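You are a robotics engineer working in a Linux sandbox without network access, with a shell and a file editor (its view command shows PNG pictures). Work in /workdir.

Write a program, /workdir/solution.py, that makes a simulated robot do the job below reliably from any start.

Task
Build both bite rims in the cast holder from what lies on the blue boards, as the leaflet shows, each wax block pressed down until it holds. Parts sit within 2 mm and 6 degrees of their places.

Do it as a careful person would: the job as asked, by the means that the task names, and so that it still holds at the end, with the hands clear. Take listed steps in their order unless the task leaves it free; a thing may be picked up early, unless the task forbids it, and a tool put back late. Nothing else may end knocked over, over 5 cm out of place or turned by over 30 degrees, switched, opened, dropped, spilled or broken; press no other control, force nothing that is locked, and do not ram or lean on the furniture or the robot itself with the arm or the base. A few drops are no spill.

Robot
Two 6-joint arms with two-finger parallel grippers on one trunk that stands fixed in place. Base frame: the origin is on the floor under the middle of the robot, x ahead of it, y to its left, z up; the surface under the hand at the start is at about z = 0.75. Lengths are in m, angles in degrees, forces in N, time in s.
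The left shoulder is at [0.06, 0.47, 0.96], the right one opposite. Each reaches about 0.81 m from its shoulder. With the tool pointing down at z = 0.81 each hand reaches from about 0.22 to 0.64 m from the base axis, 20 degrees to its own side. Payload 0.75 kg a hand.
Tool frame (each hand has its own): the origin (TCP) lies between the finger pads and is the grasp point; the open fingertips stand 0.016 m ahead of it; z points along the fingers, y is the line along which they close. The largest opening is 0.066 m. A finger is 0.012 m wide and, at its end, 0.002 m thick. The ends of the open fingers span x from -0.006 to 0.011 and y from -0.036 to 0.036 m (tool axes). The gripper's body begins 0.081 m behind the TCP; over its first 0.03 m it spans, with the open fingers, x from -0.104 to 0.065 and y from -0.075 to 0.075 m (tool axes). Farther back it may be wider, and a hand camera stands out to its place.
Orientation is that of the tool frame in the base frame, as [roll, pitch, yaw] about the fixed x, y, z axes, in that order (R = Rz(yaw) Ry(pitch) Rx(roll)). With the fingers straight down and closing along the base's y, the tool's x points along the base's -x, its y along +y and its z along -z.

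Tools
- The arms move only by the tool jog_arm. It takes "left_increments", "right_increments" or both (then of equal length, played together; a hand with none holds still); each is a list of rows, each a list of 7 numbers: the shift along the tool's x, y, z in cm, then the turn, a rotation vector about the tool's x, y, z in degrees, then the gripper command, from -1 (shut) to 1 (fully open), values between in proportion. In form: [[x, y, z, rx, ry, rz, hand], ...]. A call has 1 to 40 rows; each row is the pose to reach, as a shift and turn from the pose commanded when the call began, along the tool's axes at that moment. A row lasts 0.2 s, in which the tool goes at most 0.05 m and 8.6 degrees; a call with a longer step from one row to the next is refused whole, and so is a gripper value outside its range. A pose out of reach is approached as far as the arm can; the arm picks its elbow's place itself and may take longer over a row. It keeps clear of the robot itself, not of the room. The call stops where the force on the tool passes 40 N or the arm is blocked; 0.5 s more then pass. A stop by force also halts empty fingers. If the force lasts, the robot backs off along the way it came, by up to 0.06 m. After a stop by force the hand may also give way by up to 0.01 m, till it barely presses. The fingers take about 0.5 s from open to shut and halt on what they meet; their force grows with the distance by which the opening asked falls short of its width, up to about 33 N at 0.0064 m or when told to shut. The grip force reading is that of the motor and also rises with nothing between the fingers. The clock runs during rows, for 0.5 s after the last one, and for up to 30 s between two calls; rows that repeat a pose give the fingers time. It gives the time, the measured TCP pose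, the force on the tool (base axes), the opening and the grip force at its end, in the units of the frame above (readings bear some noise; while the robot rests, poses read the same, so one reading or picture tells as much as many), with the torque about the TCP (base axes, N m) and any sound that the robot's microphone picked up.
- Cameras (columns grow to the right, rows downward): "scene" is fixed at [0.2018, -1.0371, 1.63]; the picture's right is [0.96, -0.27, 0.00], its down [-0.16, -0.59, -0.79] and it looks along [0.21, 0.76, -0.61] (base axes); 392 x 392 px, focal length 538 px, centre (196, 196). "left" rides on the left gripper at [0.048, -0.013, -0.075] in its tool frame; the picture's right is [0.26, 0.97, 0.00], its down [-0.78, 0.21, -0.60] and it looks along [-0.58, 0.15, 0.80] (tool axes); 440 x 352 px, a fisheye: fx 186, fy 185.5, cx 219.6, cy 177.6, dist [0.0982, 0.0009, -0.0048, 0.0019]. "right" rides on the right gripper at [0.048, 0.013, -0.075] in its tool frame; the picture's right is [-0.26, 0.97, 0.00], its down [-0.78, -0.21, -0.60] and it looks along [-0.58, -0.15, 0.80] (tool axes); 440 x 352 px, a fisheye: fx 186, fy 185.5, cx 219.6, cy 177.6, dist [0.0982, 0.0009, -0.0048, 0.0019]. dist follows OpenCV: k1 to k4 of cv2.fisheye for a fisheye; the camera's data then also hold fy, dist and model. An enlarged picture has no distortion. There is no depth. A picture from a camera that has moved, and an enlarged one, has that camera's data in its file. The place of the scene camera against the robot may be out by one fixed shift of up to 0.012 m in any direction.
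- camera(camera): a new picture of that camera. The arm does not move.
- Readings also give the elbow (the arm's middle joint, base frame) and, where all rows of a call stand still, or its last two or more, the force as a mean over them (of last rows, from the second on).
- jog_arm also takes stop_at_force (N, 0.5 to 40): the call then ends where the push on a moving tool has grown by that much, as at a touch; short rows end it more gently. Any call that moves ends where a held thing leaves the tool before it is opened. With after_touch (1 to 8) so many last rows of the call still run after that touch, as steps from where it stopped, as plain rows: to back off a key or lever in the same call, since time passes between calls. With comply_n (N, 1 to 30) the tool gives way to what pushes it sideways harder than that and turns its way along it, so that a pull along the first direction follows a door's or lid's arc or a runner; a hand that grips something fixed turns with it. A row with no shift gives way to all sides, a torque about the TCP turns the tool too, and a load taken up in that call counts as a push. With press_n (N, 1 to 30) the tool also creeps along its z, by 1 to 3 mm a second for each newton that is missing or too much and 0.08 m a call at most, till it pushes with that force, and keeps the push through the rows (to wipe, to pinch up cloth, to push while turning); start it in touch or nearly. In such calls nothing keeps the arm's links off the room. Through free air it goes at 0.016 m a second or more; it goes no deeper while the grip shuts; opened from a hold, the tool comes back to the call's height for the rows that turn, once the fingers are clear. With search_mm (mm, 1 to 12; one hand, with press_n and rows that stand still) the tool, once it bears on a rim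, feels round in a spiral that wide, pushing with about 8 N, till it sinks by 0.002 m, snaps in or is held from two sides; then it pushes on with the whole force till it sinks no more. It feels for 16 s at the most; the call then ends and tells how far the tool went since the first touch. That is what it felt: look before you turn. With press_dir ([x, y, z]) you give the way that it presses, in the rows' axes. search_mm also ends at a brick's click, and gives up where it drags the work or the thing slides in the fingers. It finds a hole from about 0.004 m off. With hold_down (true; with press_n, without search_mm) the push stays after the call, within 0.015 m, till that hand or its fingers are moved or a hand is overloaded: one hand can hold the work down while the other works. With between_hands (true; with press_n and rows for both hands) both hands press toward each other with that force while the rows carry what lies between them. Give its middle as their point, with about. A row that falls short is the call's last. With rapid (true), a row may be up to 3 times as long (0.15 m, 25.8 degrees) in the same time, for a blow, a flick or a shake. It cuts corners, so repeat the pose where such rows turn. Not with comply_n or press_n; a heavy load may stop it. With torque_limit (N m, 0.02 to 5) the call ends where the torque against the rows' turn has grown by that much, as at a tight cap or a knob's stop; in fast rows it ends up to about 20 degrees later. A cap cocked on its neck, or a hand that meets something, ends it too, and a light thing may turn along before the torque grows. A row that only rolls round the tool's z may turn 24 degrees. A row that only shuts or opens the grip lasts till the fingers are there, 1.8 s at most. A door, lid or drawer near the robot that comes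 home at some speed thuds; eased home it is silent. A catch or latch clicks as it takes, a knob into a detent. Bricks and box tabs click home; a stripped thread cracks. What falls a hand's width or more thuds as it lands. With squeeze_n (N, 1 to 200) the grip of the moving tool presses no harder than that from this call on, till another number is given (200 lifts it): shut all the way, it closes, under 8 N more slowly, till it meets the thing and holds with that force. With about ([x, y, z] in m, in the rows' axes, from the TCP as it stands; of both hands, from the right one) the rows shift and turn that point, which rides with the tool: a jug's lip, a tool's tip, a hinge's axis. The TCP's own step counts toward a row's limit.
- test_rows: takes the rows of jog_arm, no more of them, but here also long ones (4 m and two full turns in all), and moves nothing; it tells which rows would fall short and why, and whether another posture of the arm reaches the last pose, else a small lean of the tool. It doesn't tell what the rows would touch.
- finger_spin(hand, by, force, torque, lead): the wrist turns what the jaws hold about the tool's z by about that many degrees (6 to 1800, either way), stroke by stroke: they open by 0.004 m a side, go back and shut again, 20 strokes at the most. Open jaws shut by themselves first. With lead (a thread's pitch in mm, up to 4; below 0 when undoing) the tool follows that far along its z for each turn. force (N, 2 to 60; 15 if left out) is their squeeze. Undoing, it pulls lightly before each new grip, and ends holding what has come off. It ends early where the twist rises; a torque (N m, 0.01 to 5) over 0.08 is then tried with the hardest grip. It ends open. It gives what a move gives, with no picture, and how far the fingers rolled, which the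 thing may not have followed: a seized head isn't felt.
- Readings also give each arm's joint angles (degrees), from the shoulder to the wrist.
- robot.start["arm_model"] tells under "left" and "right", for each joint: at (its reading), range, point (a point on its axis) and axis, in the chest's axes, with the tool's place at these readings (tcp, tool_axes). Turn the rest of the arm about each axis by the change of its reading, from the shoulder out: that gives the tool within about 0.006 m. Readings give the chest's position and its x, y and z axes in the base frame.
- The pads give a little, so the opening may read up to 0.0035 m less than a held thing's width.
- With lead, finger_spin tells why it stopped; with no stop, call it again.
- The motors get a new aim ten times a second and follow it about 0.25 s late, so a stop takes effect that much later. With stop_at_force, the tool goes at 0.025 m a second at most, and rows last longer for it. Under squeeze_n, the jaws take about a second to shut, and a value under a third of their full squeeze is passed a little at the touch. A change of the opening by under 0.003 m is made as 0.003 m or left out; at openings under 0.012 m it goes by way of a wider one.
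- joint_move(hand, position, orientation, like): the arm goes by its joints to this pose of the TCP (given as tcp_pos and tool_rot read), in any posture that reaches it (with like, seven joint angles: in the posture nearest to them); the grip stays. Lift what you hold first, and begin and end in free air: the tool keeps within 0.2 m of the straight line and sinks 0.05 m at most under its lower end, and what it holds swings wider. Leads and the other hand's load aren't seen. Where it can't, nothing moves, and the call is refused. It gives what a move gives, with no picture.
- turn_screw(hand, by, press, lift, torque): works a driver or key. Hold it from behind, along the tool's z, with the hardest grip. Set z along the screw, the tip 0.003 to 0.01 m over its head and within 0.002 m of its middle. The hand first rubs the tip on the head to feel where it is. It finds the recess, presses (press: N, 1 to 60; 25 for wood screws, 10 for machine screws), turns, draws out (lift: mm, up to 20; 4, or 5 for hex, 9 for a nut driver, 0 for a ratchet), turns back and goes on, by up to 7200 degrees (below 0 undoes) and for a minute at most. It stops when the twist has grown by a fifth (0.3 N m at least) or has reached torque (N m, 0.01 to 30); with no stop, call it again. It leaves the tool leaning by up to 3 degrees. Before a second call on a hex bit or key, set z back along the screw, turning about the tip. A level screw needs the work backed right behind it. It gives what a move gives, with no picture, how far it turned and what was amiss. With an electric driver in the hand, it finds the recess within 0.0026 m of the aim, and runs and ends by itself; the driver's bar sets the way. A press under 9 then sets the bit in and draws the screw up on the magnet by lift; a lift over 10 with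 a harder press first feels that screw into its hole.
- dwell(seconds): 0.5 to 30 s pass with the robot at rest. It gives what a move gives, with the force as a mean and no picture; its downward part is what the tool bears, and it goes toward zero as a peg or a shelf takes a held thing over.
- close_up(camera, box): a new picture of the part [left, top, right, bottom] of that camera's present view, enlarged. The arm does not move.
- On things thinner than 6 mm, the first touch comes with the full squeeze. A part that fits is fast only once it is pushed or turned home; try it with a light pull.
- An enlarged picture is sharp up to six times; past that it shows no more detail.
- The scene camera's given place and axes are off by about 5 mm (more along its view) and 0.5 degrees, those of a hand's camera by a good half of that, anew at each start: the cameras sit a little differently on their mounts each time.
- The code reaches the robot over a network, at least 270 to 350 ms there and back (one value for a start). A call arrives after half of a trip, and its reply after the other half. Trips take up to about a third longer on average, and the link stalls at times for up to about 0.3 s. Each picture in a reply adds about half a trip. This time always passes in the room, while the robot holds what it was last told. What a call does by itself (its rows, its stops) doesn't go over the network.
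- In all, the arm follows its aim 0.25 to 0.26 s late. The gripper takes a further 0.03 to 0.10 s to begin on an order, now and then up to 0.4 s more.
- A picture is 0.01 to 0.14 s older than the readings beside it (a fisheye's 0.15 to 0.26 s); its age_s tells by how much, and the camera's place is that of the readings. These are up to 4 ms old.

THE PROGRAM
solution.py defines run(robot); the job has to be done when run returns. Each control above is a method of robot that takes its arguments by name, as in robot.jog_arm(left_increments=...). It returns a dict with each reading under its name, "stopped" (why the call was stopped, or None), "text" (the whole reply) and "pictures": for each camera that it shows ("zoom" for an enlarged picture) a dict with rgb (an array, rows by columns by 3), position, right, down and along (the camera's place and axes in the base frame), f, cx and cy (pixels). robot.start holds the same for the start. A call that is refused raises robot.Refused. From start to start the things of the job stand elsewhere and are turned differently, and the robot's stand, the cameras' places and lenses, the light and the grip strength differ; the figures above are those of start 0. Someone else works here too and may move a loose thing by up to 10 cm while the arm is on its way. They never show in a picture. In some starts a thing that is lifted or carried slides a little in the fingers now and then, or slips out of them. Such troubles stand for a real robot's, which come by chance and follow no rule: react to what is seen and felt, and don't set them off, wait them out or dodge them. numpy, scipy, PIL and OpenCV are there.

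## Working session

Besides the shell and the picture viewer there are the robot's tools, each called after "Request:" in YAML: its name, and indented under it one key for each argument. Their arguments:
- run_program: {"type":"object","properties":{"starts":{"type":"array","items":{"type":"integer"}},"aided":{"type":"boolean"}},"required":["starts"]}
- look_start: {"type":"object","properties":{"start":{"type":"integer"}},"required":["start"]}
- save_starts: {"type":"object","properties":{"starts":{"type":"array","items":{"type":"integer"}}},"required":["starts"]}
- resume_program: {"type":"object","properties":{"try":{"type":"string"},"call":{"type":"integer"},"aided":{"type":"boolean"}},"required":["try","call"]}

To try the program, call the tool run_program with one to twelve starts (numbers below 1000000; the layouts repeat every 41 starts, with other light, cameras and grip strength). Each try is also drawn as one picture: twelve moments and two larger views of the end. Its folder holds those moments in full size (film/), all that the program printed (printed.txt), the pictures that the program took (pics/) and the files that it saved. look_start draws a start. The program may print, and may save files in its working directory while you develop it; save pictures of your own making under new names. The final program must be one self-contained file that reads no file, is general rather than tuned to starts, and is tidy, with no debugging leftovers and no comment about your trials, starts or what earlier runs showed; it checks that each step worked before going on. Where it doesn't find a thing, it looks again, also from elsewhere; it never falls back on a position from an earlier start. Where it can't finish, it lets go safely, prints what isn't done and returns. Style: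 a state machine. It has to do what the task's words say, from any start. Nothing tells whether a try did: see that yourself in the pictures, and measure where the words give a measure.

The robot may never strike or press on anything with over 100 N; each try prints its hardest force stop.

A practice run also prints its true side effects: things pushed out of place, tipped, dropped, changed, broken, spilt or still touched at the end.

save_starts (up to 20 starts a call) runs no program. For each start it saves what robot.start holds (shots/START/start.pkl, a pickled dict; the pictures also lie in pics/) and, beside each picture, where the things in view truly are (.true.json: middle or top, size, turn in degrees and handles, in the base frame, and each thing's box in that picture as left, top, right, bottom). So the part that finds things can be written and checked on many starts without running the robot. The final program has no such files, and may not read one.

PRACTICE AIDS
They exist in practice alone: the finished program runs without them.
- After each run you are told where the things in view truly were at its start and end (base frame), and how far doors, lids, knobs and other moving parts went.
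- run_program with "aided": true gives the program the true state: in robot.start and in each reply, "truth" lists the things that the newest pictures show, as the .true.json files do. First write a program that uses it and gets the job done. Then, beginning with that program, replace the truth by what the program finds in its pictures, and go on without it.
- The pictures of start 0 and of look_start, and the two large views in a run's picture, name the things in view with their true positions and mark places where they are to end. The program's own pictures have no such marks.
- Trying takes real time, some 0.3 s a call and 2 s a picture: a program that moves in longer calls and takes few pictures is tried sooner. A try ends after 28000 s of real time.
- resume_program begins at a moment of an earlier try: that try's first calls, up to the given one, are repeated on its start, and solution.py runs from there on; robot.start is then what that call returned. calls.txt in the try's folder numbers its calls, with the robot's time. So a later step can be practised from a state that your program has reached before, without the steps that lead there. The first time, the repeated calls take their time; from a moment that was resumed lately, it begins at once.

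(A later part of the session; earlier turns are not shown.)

View /workdir/view/a.png

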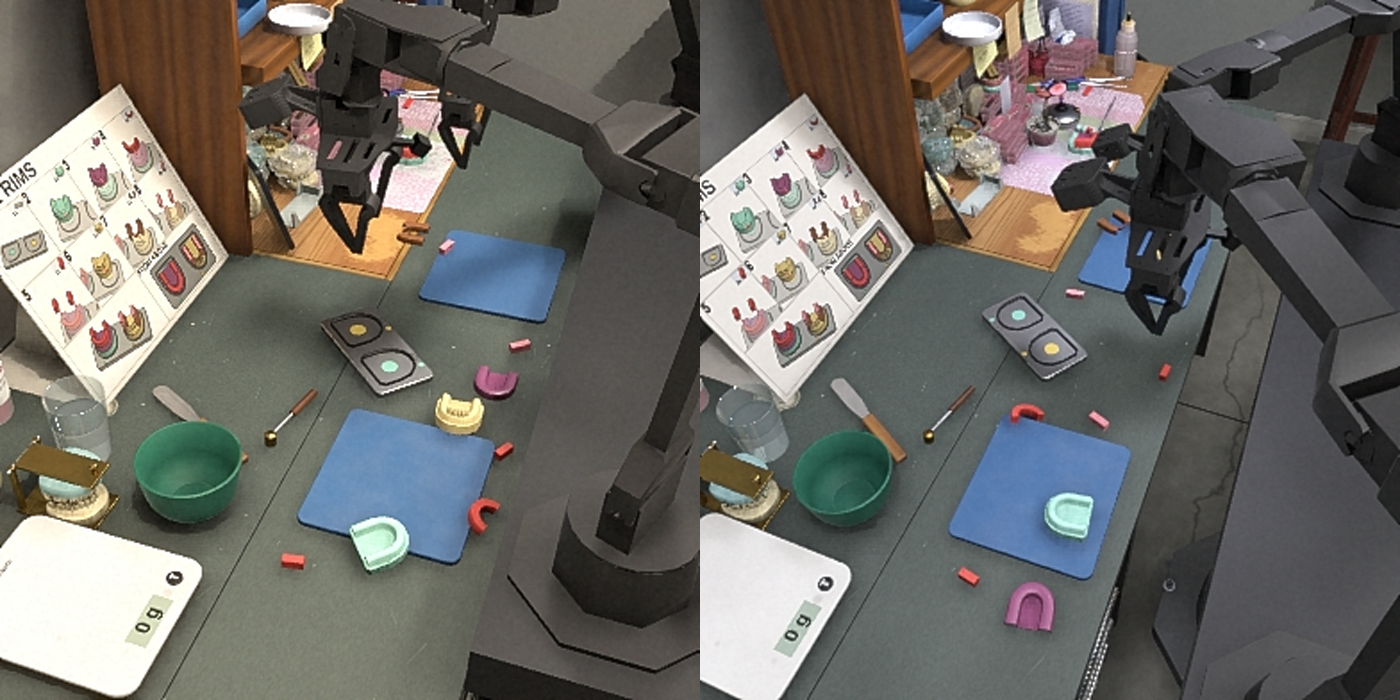

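```bash
cd /workdir; ls; ls dev src; wc -l src/*; cat src/0_head* src/a_geometry* src/b_mesh* src/c_parts*
```

```text
__pycache__
dev
pics
runs
shots
solution.py
src
start0
view
dev:
aims.py
bars.py
body.npz
body.py
build.sh
built.py
cal.pkl
calls.py
camerr.py
camerr2.py
col.pkl
colour0.py
data.py
exp2.py
exp3.py
exp4.py
exp5.py
exp6.py
exp7.py
exp8.py
fake.py
find.pkl
fine.pkl
fitfingers.py
fitholder.py
fitj.py
fitmodel.py
fm.pkl
holderviews.pkl
hook.py
hv.pkl
kin0.py
lab.pkl
label.py
lib0.py
look.py
models_p.py
mont.py
params.json
plantest.py
plot.py
reach.py
shapefit.py
shapeopt.py
slips.py
t.py
t2.py
tile.py
truth.py
vis.py

src:
0_head.py
a_geometry.py
b_mesh.py
c_parts.py
d_picture.py
e_fit.py
f_arm.py
g_find.py
h_calibrate.py
i_parts.py
j_plan.py
k_job.py
   10 src/0_head.py
   73 src/a_geometry.py
   87 src/b_mesh.py
  102 src/c_parts.py
   63 src/d_picture.py
  145 src/e_fit.py
  250 src/f_arm.py
   88 src/g_find.py
   73 src/h_calibrate.py
  256 src/i_parts.py
   95 src/j_plan.py
  306 src/k_job.py
 1548 total
import collections
import functools
import itertools
import math
from dataclasses import dataclass

import cv2
import numpy as np
from scipy.optimize import least_squares

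# ------------------------------------------------------------------ geometry

MM = 1e-3
UP = np.array([0.0, 0.0, 1.0])


def rot(axis, degrees):
    """Rotation about x (0), y (1) or z (2)."""
    c, s = math.cos(math.radians(degrees)), math.sin(math.radians(degrees))
    return np.array(([[1, 0, 0], [0, c, -s], [0, s, c]],
                     [[c, 0, s], [0, 1, 0], [-s, 0, c]],
                     [[c, -s, 0], [s, c, 0], [0, 0, 1]])[axis], float)


def pose(position=(0, 0, 0), rotation=None):
    T = np.eye(4)
    T[:3, 3] = position
    if rotation is not None:
        T[:3, :3] = rotation
    return T


def inv(T):
    return pose(-T[:3, :3].T @ T[:3, 3], T[:3, :3].T)


def apply(T, points):
    return np.asarray(points) @ T[:3, :3].T + T[:3, 3]


def twist(T):
    """Shift and rotation vector (radians) of a pose."""
    return np.r_[T[:3, 3], cv2.Rodrigues(np.ascontiguousarray(T[:3, :3]))[0].ravel()]


def untwist(v):
    return pose(v[:3], cv2.Rodrigues(np.array(v[3:6], float))[0])


def shifted(T, shift):
    return pose(T[:3, 3] + shift, T[:3, :3])


def unit(v):
    return v / np.maximum(np.linalg.norm(v, axis=-1, keepdims=True), 1e-12)


def yaw_of(T):
    return math.degrees(math.atan2(T[1, 0] - T[0, 1], T[0, 0] + T[1, 1]))


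def tilt_of(T):
    return math.degrees(math.acos(np.clip(T[2, 2], -1, 1)))


def angle_of(T):
    return math.degrees(math.acos(np.clip((np.trace(T[:3, :3]) - 1) / 2, -1, 1)))


def spread(shift_mm, turn_degrees):
    """Standard deviations of a pose, as a twist."""
    return np.r_[np.ones(3) * shift_mm * MM, np.radians(np.ones(3) * turn_degrees)]


def within(shift_mm, turn_degrees):
    """The covariance of a pose with these standard deviations."""
    return np.diag(spread(shift_mm, turn_degrees) ** 2)


def gap_between(A, B, point):
    """How far a point moves (mm) and how its frame turns (degrees) from pose A to pose B, in the room's axes."""
    return np.r_[(apply(B, point) - apply(A, point)) / MM, np.degrees(twist(B @ inv(A))[3:])]

# ------------------------------------------------------------------ meshes

class Shape:
    """Triangles that can hide things, and points on the edges that a camera can see."""

    SPACING = 2 * MM
    MARGINS = np.array([0, 2, 5])

    def __init__(self):
        self.triangles = np.zeros((0, 3, 3))
        self.ends = np.zeros((0, 2, 3))
        self.sides = np.zeros((0, 2, 3))
        self.sharp = np.zeros(0, bool)
        self.paint = np.zeros(0, "U8")

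    def loft(self, sections, paint, crease=35, ring=False, smooth=False):
        """Adds the solid through these sections (mm). A smooth one has creases only at its ends."""
        sections = np.asarray(sections, float) * MM
        n, k = sections.shape[:2]
        quads = [(i * k + j, i * k + (j + 1) % k, (i + 1) % n * k + (j + 1) % k, (i + 1) % n * k + j)
                 for i in range(n if ring else n - 1) for j in range(k)]
        for j in range(0 if ring else (k - 1) // 2):
            cap = (j, k - 1 - j, k - 2 - j, j + 1)
            quads += [cap, tuple((n - 1) * k + c for c in cap[::-1])]
        faces = np.array([t for a, b, c, d in quads for t in ((a, b, c), (a, c, d)) if len(set(t)) == 3])
        points = sections.reshape(-1, 3)
        if np.linalg.det(points[faces]).sum() < 0:
            faces = faces[:, ::-1]
        corners = points[faces]
        normals = unit(np.cross(corners[:, 1] - corners[:, 0], corners[:, 2] - corners[:, 0]))
        self.triangles = np.r_[self.triangles, corners]
        if paint:
            owner = {(f[i], f[(i + 1) % 3]): m for m, f in enumerate(faces) for i in range(3)}
            drawn = sorted({tuple(sorted((q[i - 1], q[i]))) for q in quads for i in range(4) if q[i - 1] != q[i]})
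            edges = np.array([(a, b, owner[a, b], owner[b, a]) for a, b in drawn])
            sides = normals[edges[:, 2:]]
            sharp = (sides[:, 0] * sides[:, 1]).sum(1) < math.cos(math.radians(crease))
            if smooth:
                sharp &= edges[:, 0] // k == edges[:, 1] // k
            self.add_edges(points[edges[:, :2]], sides, sharp, paint)
        return self

    def disc(self, x, y, z, radius, paint):
        """Adds a painted dot (mm); its rim counts as an outline seen from above."""
        a = np.linspace(0, 2 * np.pi, 25)
        rim = np.c_[x + radius * np.cos(a), y + radius * np.sin(a), z + 0 * a] * MM
        self.add_edges(np.stack([rim[:-1], rim[1:]], 1), np.tile([UP, -UP], (24, 1, 1)), np.zeros(24, bool), paint)
        return self

    def add_edges(self, ends, sides, sharp, paint):
        self.ends, self.sides = np.r_[self.ends, ends], np.r_[self.sides, sides]
        self.sharp, self.paint = np.r_[self.sharp, sharp], np.r_[self.paint, [paint] * len(sharp)]

    def done(self):
        run = self.ends[:, 1] - self.ends[:, 0]
        length = np.linalg.norm(run, axis=1)
        count = np.ceil(length / self.SPACING).astype(int)
        self.edge = np.repeat(np.arange(len(count)), count)
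        self.share = np.concatenate([(np.arange(c) + 0.5) / c for c in count])
        self.points = self.ends[self.edge, 0] + run[self.edge] * self.share[:, None]
        self.steps = (run / count[:, None])[self.edge]
        self.corners = np.unique(self.triangles.reshape(-1, 3).round(6), axis=0)
        self.low, self.high = self.corners.min(0), self.corners.max(0)
        self.middle = (self.low + self.high) / 2
        return self

    def relief(self):
        """The shape's height over a millimetre grid: as it is, and widened by each of the margins."""
        origin = self.low[:2] - 8 * MM
        columns, rows = np.round((self.high - self.low)[:2] / MM).astype(int) + 17
        cells = origin + np.dstack(np.meshgrid(np.arange(columns), np.arange(rows))) * MM
        heights = np.full((rows, columns), -1, np.float32)
        for a, b, c in self.triangles:
            if np.cross(b - a, c - a)[2] > 1e-9:
                u, v = np.moveaxis((cells - a[:2]) @ np.linalg.inv([(b - a)[:2], (c - a)[:2]]), -1, 0)
                z = np.where((u >= 0) & (v >= 0) & (u + v <= 1), a[2] + u * (b - a)[2] + v * (c - a)[2], -1)
                heights = np.maximum(heights, z.astype(np.float32))
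        discs = [cv2.getStructuringElement(cv2.MORPH_ELLIPSE, (2 * margin + 1,) * 2) for margin in self.MARGINS]
        return origin, np.dstack([cv2.dilate(heights, disc) for disc in discs])

    def touches(self, points):
        """For each set of points in the shape's frame, and each margin: whether any point comes that near."""
        origin, heights = self.relief
        cell = np.clip(np.round((points[..., :2] - origin) / MM).astype(int), 0, np.array(heights.shape[1::-1]) - 1)
        return (points[..., 2:] < heights[cell[..., 1], cell[..., 0]] + 0.5 * MM * self.MARGINS).any(-2)


# ------------------------------------------------------------------ the things of the job
# Sizes are in mm. In each thing's own frame z is up from its underside and the arch's front lies toward -y.

LEG, ARCH_DEPTH, ARCH_ORIGIN, LEG_END = 19.7, 20.9, 0.5, 26.1
POCKET, POCKET_FLOOR, PLATE_LIFT, PLATE_HEIGHT = 45, 12, 15.4, 9.6
WHOLE_ARCH = np.linspace(0, 180, 19)


def mirrored(half):
    half = np.array(half, float)
    return np.r_[half, half[::-1] * [-1, 1]]


def level(outline, z):
    return np.c_[outline, np.full(len(outline), z)]


def inset(outline, by):
    run = unit(np.roll(outline, -1, 0) - outline)
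    out = np.c_[run[:, 1], -run[:, 0]] * np.sign(cv2.contourArea(outline.astype(np.float32), True))
    before = np.roll(out, 1, 0)
    return outline - by * (out + before) / (1 + (out * before).sum(1, keepdims=True))


def on_arch(angle):
    """A point of the arch's centre line and the outward direction there."""
    c, s = math.cos(math.radians(angle)), math.sin(math.radians(angle))
    return np.array([LEG * c, ARCH_ORIGIN - ARCH_DEPTH * s]), unit(np.array([ARCH_DEPTH * c, -LEG * s]))


def swept(profile, angles, legs=True):
    """Sections of a profile (outward, up) along the arch, and along the legs that join it."""
    stations = [on_arch(angle) for angle in angles]
    if legs and angles[0] == 0:
        stations.insert(0, (np.array([LEG, LEG_END]), stations[0][1]))
    if legs and angles[-1] == 180:
        stations.append((np.array([-LEG, LEG_END]), stations[-1][1]))
    return np.array([[(*(centre + out * r), z) for r, z in profile] for centre, out in stations])


def holder_shape():
    turn = np.radians(np.linspace(0, 90, 5))
    corner = np.c_[79.6 + 7.7 * np.cos(turn), 34.7 + 7.7 * np.sin(turn)]
    plate = mirrored(np.r_[corner[::-1], corner * [1, -1]])
    shape = Shape().loft([level(plate, 0), level(plate, POCKET_FLOOR - 0.2)], "metal", crease=40)
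    wall = mirrored([(26.7, 33), (33, 26.7), (33, 0.6), (28.6, -15.8), (18.3, -27.2), (6.9, -31.8)])
    for x, paint in ((-POCKET, "mint"), (POCKET, "yellow")):
        rim = wall + [x, 0]
        shape.loft([level(rim, 11.8), level(rim, 16), level(inset(rim, 2.6), 16), level(inset(rim, 2.9), 11.8)],
                   "black", crease=180, ring=True)
        shape.disc(x, 3.1, 11.8, 11, paint).disc(x - 16, -36.9, 11.8, 3.8, paint)
    return shape.done()


def cast_shape(paint, teeth):
    base = mirrored([(25, 29), (29, 25), (29, 0.8), (25, -14), (16, -24), (6.1, -28)])
    shape = Shape().loft([level(inset(base, 0.6), 0), level(base, 0.6), level(base, 13)], paint, crease=50)
    shape.loft(swept(mirrored([(7.6, 12.8), (3.8, 21.5), (2.4, 22.8)]), WHOLE_ARCH), paint, smooth=True)
    if teeth:
        shape.loft(swept(mirrored([(3.5, 20), (4, 28), (1.5, 32)]), np.linspace(43, 137, 7)), None)
    return shape.done()


def baseplate_shape(paint, palate):
    outside = mirrored([(8.3, 0), (6.6, PLATE_HEIGHT - 1), (5.6, PLATE_HEIGHT)])
    channel = np.r_[outside, mirrored([(6.5, 0), (4.7, PLATE_HEIGHT - 2)])[::-1]]
    shape = Shape()
    if palate:
        edge = swept([(-7.4, 0)], WHOLE_ARCH[::3])[:, 0, :2]
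        shape.loft(swept(channel, WHOLE_ARCH), paint, smooth=True).loft([level(edge, 0.6), level(edge, 1.5)], paint)
    else:
        shape.loft(swept(channel, np.linspace(0, 44, 5)), paint, smooth=True)
        shape.loft(swept(channel, np.linspace(136, 180, 5)), paint, smooth=True)
        shape.loft(swept([(-7, 0), (-5, 6), (-7.9, 6), (-9.8, 0)], np.linspace(44, 136, 9)), paint, smooth=True)
    return shape.done()


def curved_shape():
    profile = mirrored([(4.6, 0), (5, 0.4), (5, 11.4), (4.4, 12)])
    return Shape().loft(swept(profile, WHOLE_ARCH, legs=False), "red", smooth=True).done()


def bar_shape(paint, length):
    outline = mirrored([(5, length / 2), (5, -length / 2)])
    return Shape().loft([level(outline, 0), level(outline, 11.2), level(inset(outline, 0.8), 12)], paint, 40).done()


@functools.lru_cache(maxsize=None)
def fingers_shape(opening):
    """Both fingers in the tool's frame, this many mm apart."""
    shape, turn = Shape(), np.radians(np.arange(0, 360, 30))
    for side in (1, -1):
        tip = [(-1.5, 0.2, 16.3), (8.2, 0.2, 16.3), (8.2, 1.5, 16.3), (-1.5, 1.5, 16.3)]
        root = [(-27.7, 7.3, -58), (23.7, 7.3, -58), (23.7, 32.1, -58), (-27.7, 22, -58)]
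        knuckle = [np.c_[22.3 + 5.6 * np.sin(turn), y + 0 * turn, -49.5 + 5.6 * np.cos(turn)] for y in (7.3, 25.1)]
        for sections, paint in (([tip, root], "black"), (knuckle, None)):
            shape.loft((np.array(sections) + [0, opening / 2, 0]) * [1, side, 1], paint, crease=180)
    return shape.done()


HOLDER = holder_shape()
```

```bash
cd /workdir; cat src/d_picture* src/e_fit*
```

```text
# ------------------------------------------------------------------ pictures

# Each paint's hue (degrees), its least and greatest saturation, and how far it may stray from those.
PAINTS = {"red": (1, 0.48, 0.8, 0.09), "pink": (350, 0.24, 0.48, 0.08), "magenta": (323, 0.24, 0.65, 0.1),
          "brown": (22, 0.4, 0.75, 0.07), "yellow": (44, 0.24, 0.58, 0.07), "mint": (154, 0.24, 0.4, 0.08),
          "blue": (213, 0.38, 0.6, 0.1), "bench": (150, 0.04, 0.08, 0.07), "metal": (220, 0, 0.04, 0.1),
          "black": (0, 0, 0, 0.45)}


def ramp(value, start, end):
    return np.clip((value - start) / (end - start), 0, 1)


def likeness(colours, paint):
    """How well colours suit a paint, from 0 to 1. Overexposure bleaches a paint and shifts its hue."""
    hue, least, greatest, stray = PAINTS[paint]
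    hsv = cv2.cvtColor(np.float32(colours / 255).reshape(-1, 1, 3), cv2.COLOR_RGB2HSV).reshape(colours.shape)
    chroma, value = hsv[..., 1] * np.exp(1j * np.radians(hsv[..., 0] - hue)), hsv[..., 2]
    glare = ramp(value, 0.88, 1)
    off = abs(chroma - np.clip(chroma.real, least * (1 - 0.75 * glare), greatest))
    lit = {"black": ramp(value, 0.42, 0.25), "metal": ramp(value, 0.2, 0.4),
           "bench": ramp(value, 0.1, 0.18) * (1 - glare)}.get(paint, ramp(value, 0.08, 0.2))
    return lit / (1 + (off / stray) ** 4)


def white_balance(shot):
    """Gains that make the fingers in a hand's picture as black as they are."""
    colours = shot["rgb"][130:300].reshape(-1, 3) + 1.0
    dark = colours[abs(colours.mean(1) - 45) < 25]
    return np.array([1.03, 1, 0.99]) / np.median(dark / dark[:, 1:2], axis=0)


class Picture:
    """A camera picture, plain or fisheye, with its colours balanced by `gain`, taken from the pose `T`."""

    def __init__(self, shot, gain=1.0, T=None):
        rgb = shot["rgb"].astype(np.float32)
        rgb *= 1 + (gain - 1) * ramp(rgb.max(2, keepdims=True), 255, 220)
        self.rgb = cv2.GaussianBlur(rgb, (0, 0), 0.7)
        self.f, self.centre = shot["f"], np.array([shot["cx"], shot["cy"]]) - 0.5
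        self.focal = np.array([shot["f"], shot.get("fy", shot["f"])])
        self.dist = shot.get("dist") if shot.get("model") == "fisheye" else None
        self.T = T

    def project(self, points):
        """Pixels of points given in the camera's frame."""
        side, depth = points[..., :2], points[..., 2:]
        if self.dist is None:
            return self.centre + self.focal * side / np.maximum(depth, 1e-4)
        angle = np.arctan2(np.linalg.norm(side, axis=-1, keepdims=True), depth)
        return self.centre + self.focal * unit(side) * angle * np.polyval([*self.dist[::-1], 1], angle ** 2)

    def shows(self, points, border=3):
        pixels = self.project(points)
        inside = ((pixels > border) & (pixels < np.array(self.rgb.shape[1::-1]) - 1 - border)).all(-1)
        return inside & (unit(points)[..., 2] > 0.47)

    def sample(self, grid):
        """Colours at a grid of points."""
        return cv2.remap(self.rgb, self.project(grid).astype(np.float32), None, cv2.INTER_LINEAR,
                         borderMode=cv2.BORDER_REPLICATE)


# ------------------------------------------------------------------ fitting shapes to edges

@dataclass(eq=False)
class Body:
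    """A shape and its pose in the camera's frame. A fixed one only hides others."""
    shape: Shape
    T: np.ndarray
    fixed: bool = False
    score: float = 0.0
    seen: float = 0.0
    doubt: np.ndarray = None


@dataclass
class Link:
    """Expects `body` at `offset` in the frame of `anchor` (None: the camera), with the covariance `doubt`."""
    anchor: Body
    body: Body
    offset: np.ndarray
    doubt: np.ndarray


def hidden(points, triangles, margin=0.5 * MM):
    """Which points (camera frame) lie behind one of the triangles."""
    a, b, c = triangles.astype(np.float32).transpose(1, 0, 2)
    normal = np.cross(b - a, c - a)
    reach = (normal * a).sum(1)
    front = reach < 0
    a, b, c, normal, reach = a[front], b[front], c[front], normal[front], reach[front]
    near = (points - margin * unit(points)).astype(np.float32)
    behind = near @ normal.T < reach
    for p, q in ((a, b), (b, c), (c, a)):
        behind &= near @ np.cross(p, q).T <= 0
    return behind.any(1)


class Outline:
    """The visible edge points of a body, each with the line across the edge along which to search."""

    def __init__(self, body, triangles, pictures):
        shape, T = body.shape, body.T
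        facing = np.einsum("nij,nj->ni", shape.sides, inv(T)[:3, 3] - shape.ends[:, 0]) > 0
        contour = facing[:, 0] != facing[:, 1]
        index = np.flatnonzero((contour | (shape.sharp & facing.all(1)))[shape.edge])
        points = apply(T, shape.points[index])
        across = np.cross(unit(points), shape.steps[index] @ T[:3, :3].T)
        length = np.linalg.norm(across, axis=1)
        across = unit(across) * np.where(facing[shape.edge[index], 0], 1, -1)[:, None]
        source = np.full(len(index), -1)
        for n, picture in sorted(enumerate(pictures), key=lambda item: item[1].f):
            source[picture.shows(points)] = n
        keep = (source >= 0) & (length > 0.2 * MM)
        keep[keep] = ~hidden(points[keep] + 0.15 * MM * across[keep], triangles)
        self.body, self.index, self.source = body, index[keep], source[keep]
        self.points, self.across, self.length = points[keep], across[keep], length[keep]
        self.contour, self.paint = contour[shape.edge[self.index]], shape.paint[shape.edge[self.index]]

    def scan(self, pictures, reach):
        """Rates every place on the search lines as the edge: a step in colour, with the body's paint inside."""
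        self.pixel = np.linalg.norm(self.points, axis=1) / np.array([p.f for p in pictures])[self.source]
        step = np.maximum(0.7 * self.pixel, reach / 24)
        half = min(int(reach / step.min()), 24) + 5
        self.offsets = step[:, None] * np.arange(-half, half + 1)
        lines = self.points[:, None] + self.offsets[..., None] * self.across[:, None]
        colours = np.zeros(lines.shape, np.float32)
        for n, picture in enumerate(pictures):
            if (self.source == n).any():
                colours[self.source == n] = picture.sample(lines[self.source == n])
        own = np.zeros(self.offsets.shape, np.float32)
        for paint in set(self.paint):
            own[self.paint == paint] = likeness(colours[self.paint == paint], paint)
        light = np.log(colours + 20)
        change = np.roll(light, -1, 1) - np.roll(light, 1, 1)
        grey = change.mean(2, keepdims=True)
        slope = np.sqrt(grey[..., 0] ** 2 + 3 * ((change - grey) ** 2).sum(2))
        before, after = np.roll(slope, 1, 1), np.roll(slope, -1, 1)
        peak = (slope >= before) & (slope > after)
        self.offsets += peak * step[:, None] * 0.5 * (after - before) / np.maximum(2 * slope - before - after, 1e-6)
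        inside = np.maximum(np.roll(own, 2, 1), np.roll(own, 3, 1))
        outside = np.minimum(np.roll(own, -2, 1), np.roll(own, -3, 1))
        fits = inside * np.where(self.contour[:, None], 1 - 0.75 * outside, 0.6 * outside)
        self.rating = peak * slope ** 2 / (slope ** 2 + 0.12 ** 2) * (0.02 + fits)
        self.rating[:, :3] = self.rating[:, -3:] = 0

    def misses(self, width):
        """How far each point is from its likeliest edge now, how sure that edge is, and its variance."""
        now = apply(self.body.T, self.body.shape.points[self.index])
        gap = self.offsets - ((now - self.points) * self.across).sum(1, keepdims=True)
        odds = self.rating * np.exp(-0.5 * (gap / np.hypot(width, 0.6 * self.pixel[:, None])) ** 2)
        total = odds.sum(1) + 1e-9
        miss = (odds * gap).sum(1) / total
        variance = (odds * (gap - miss[:, None]) ** 2).sum(1) / total
        return miss, total / (total + 0.15), variance + (0.15 * MM) ** 2 + (0.4 * self.pixel) ** 2 + (width / 4) ** 2

    def equations(self, width):
        miss, sure, variance = self.misses(width)
        across = self.across @ self.body.T[:3, :3]
        slopes = np.c_[across, np.cross(self.body.shape.points[self.index], across)]
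        return slopes, miss, sure / variance * self.length / (6 * MM)


def adjoint(T):
    R, (x, y, z) = T[:3, :3], T[:3, 3]
    return np.block([[R, np.array([[0, -z, y], [z, 0, -x], [-y, x, 0]]) @ R], [np.zeros((3, 3)), R]])


def fit(pictures, bodies, links, widths=(2, 1, 0.5, 0.3)):
    """Moves the free bodies until their edges lie on those in the pictures, searching ever nearer (mm)."""
    free = [body for body in bodies if not body.fixed]
    slot = {body: slice(6 * n, 6 * n + 6) for n, body in enumerate(free)}
    for width in np.array(widths) * MM:
        triangles = np.concatenate([apply(body.T, body.shape.triangles) for body in bodies])
        outlines = [Outline(body, triangles, pictures) for body in free]
        outlines = [outline for outline in outlines if len(outline.index) > 3]
        for outline in outlines:
            outline.scan(pictures, 2.5 * width)
        for _ in range(4):
            H, g = np.diag(np.tile(spread(100, 90) ** -2, len(free))), np.zeros(6 * len(free))
            for outline in outlines:
                slopes, miss, weight = outline.equations(width)
                H[slot[outline.body], slot[outline.body]] += slopes.T * weight @ slopes
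                g[slot[outline.body]] += slopes.T @ (weight * miss)
            for link in links:
                between = link.body.T if link.anchor is None else inv(link.anchor.T) @ link.body.T
                slopes = np.zeros((6, len(g)))
                if link.body in slot:
                    slopes[:, slot[link.body]] = np.eye(6)
                if link.anchor in slot:
                    slopes[:, slot[link.anchor]] = -adjoint(inv(between))
                weighted = np.linalg.solve(link.doubt, slopes).T
                H += weighted @ slopes
                g -= weighted @ twist(inv(link.offset) @ between)
            change = np.linalg.solve(H, g)
            for body in free:
                body.T = body.T @ untwist(change[slot[body]])
    doubt = np.linalg.inv(H)
    for body in free:
        body.score, body.seen, body.doubt = 0.0, 0.0, doubt[slot[body], slot[body]]
    for outline in outlines:
        weight = outline.length * np.where(outline.contour, 1, 0.3)
        outline.body.seen = weight.sum()
        outline.body.score = float(weight @ outline.misses(0.3 * MM)[1] / weight.sum())
    return outlines
```

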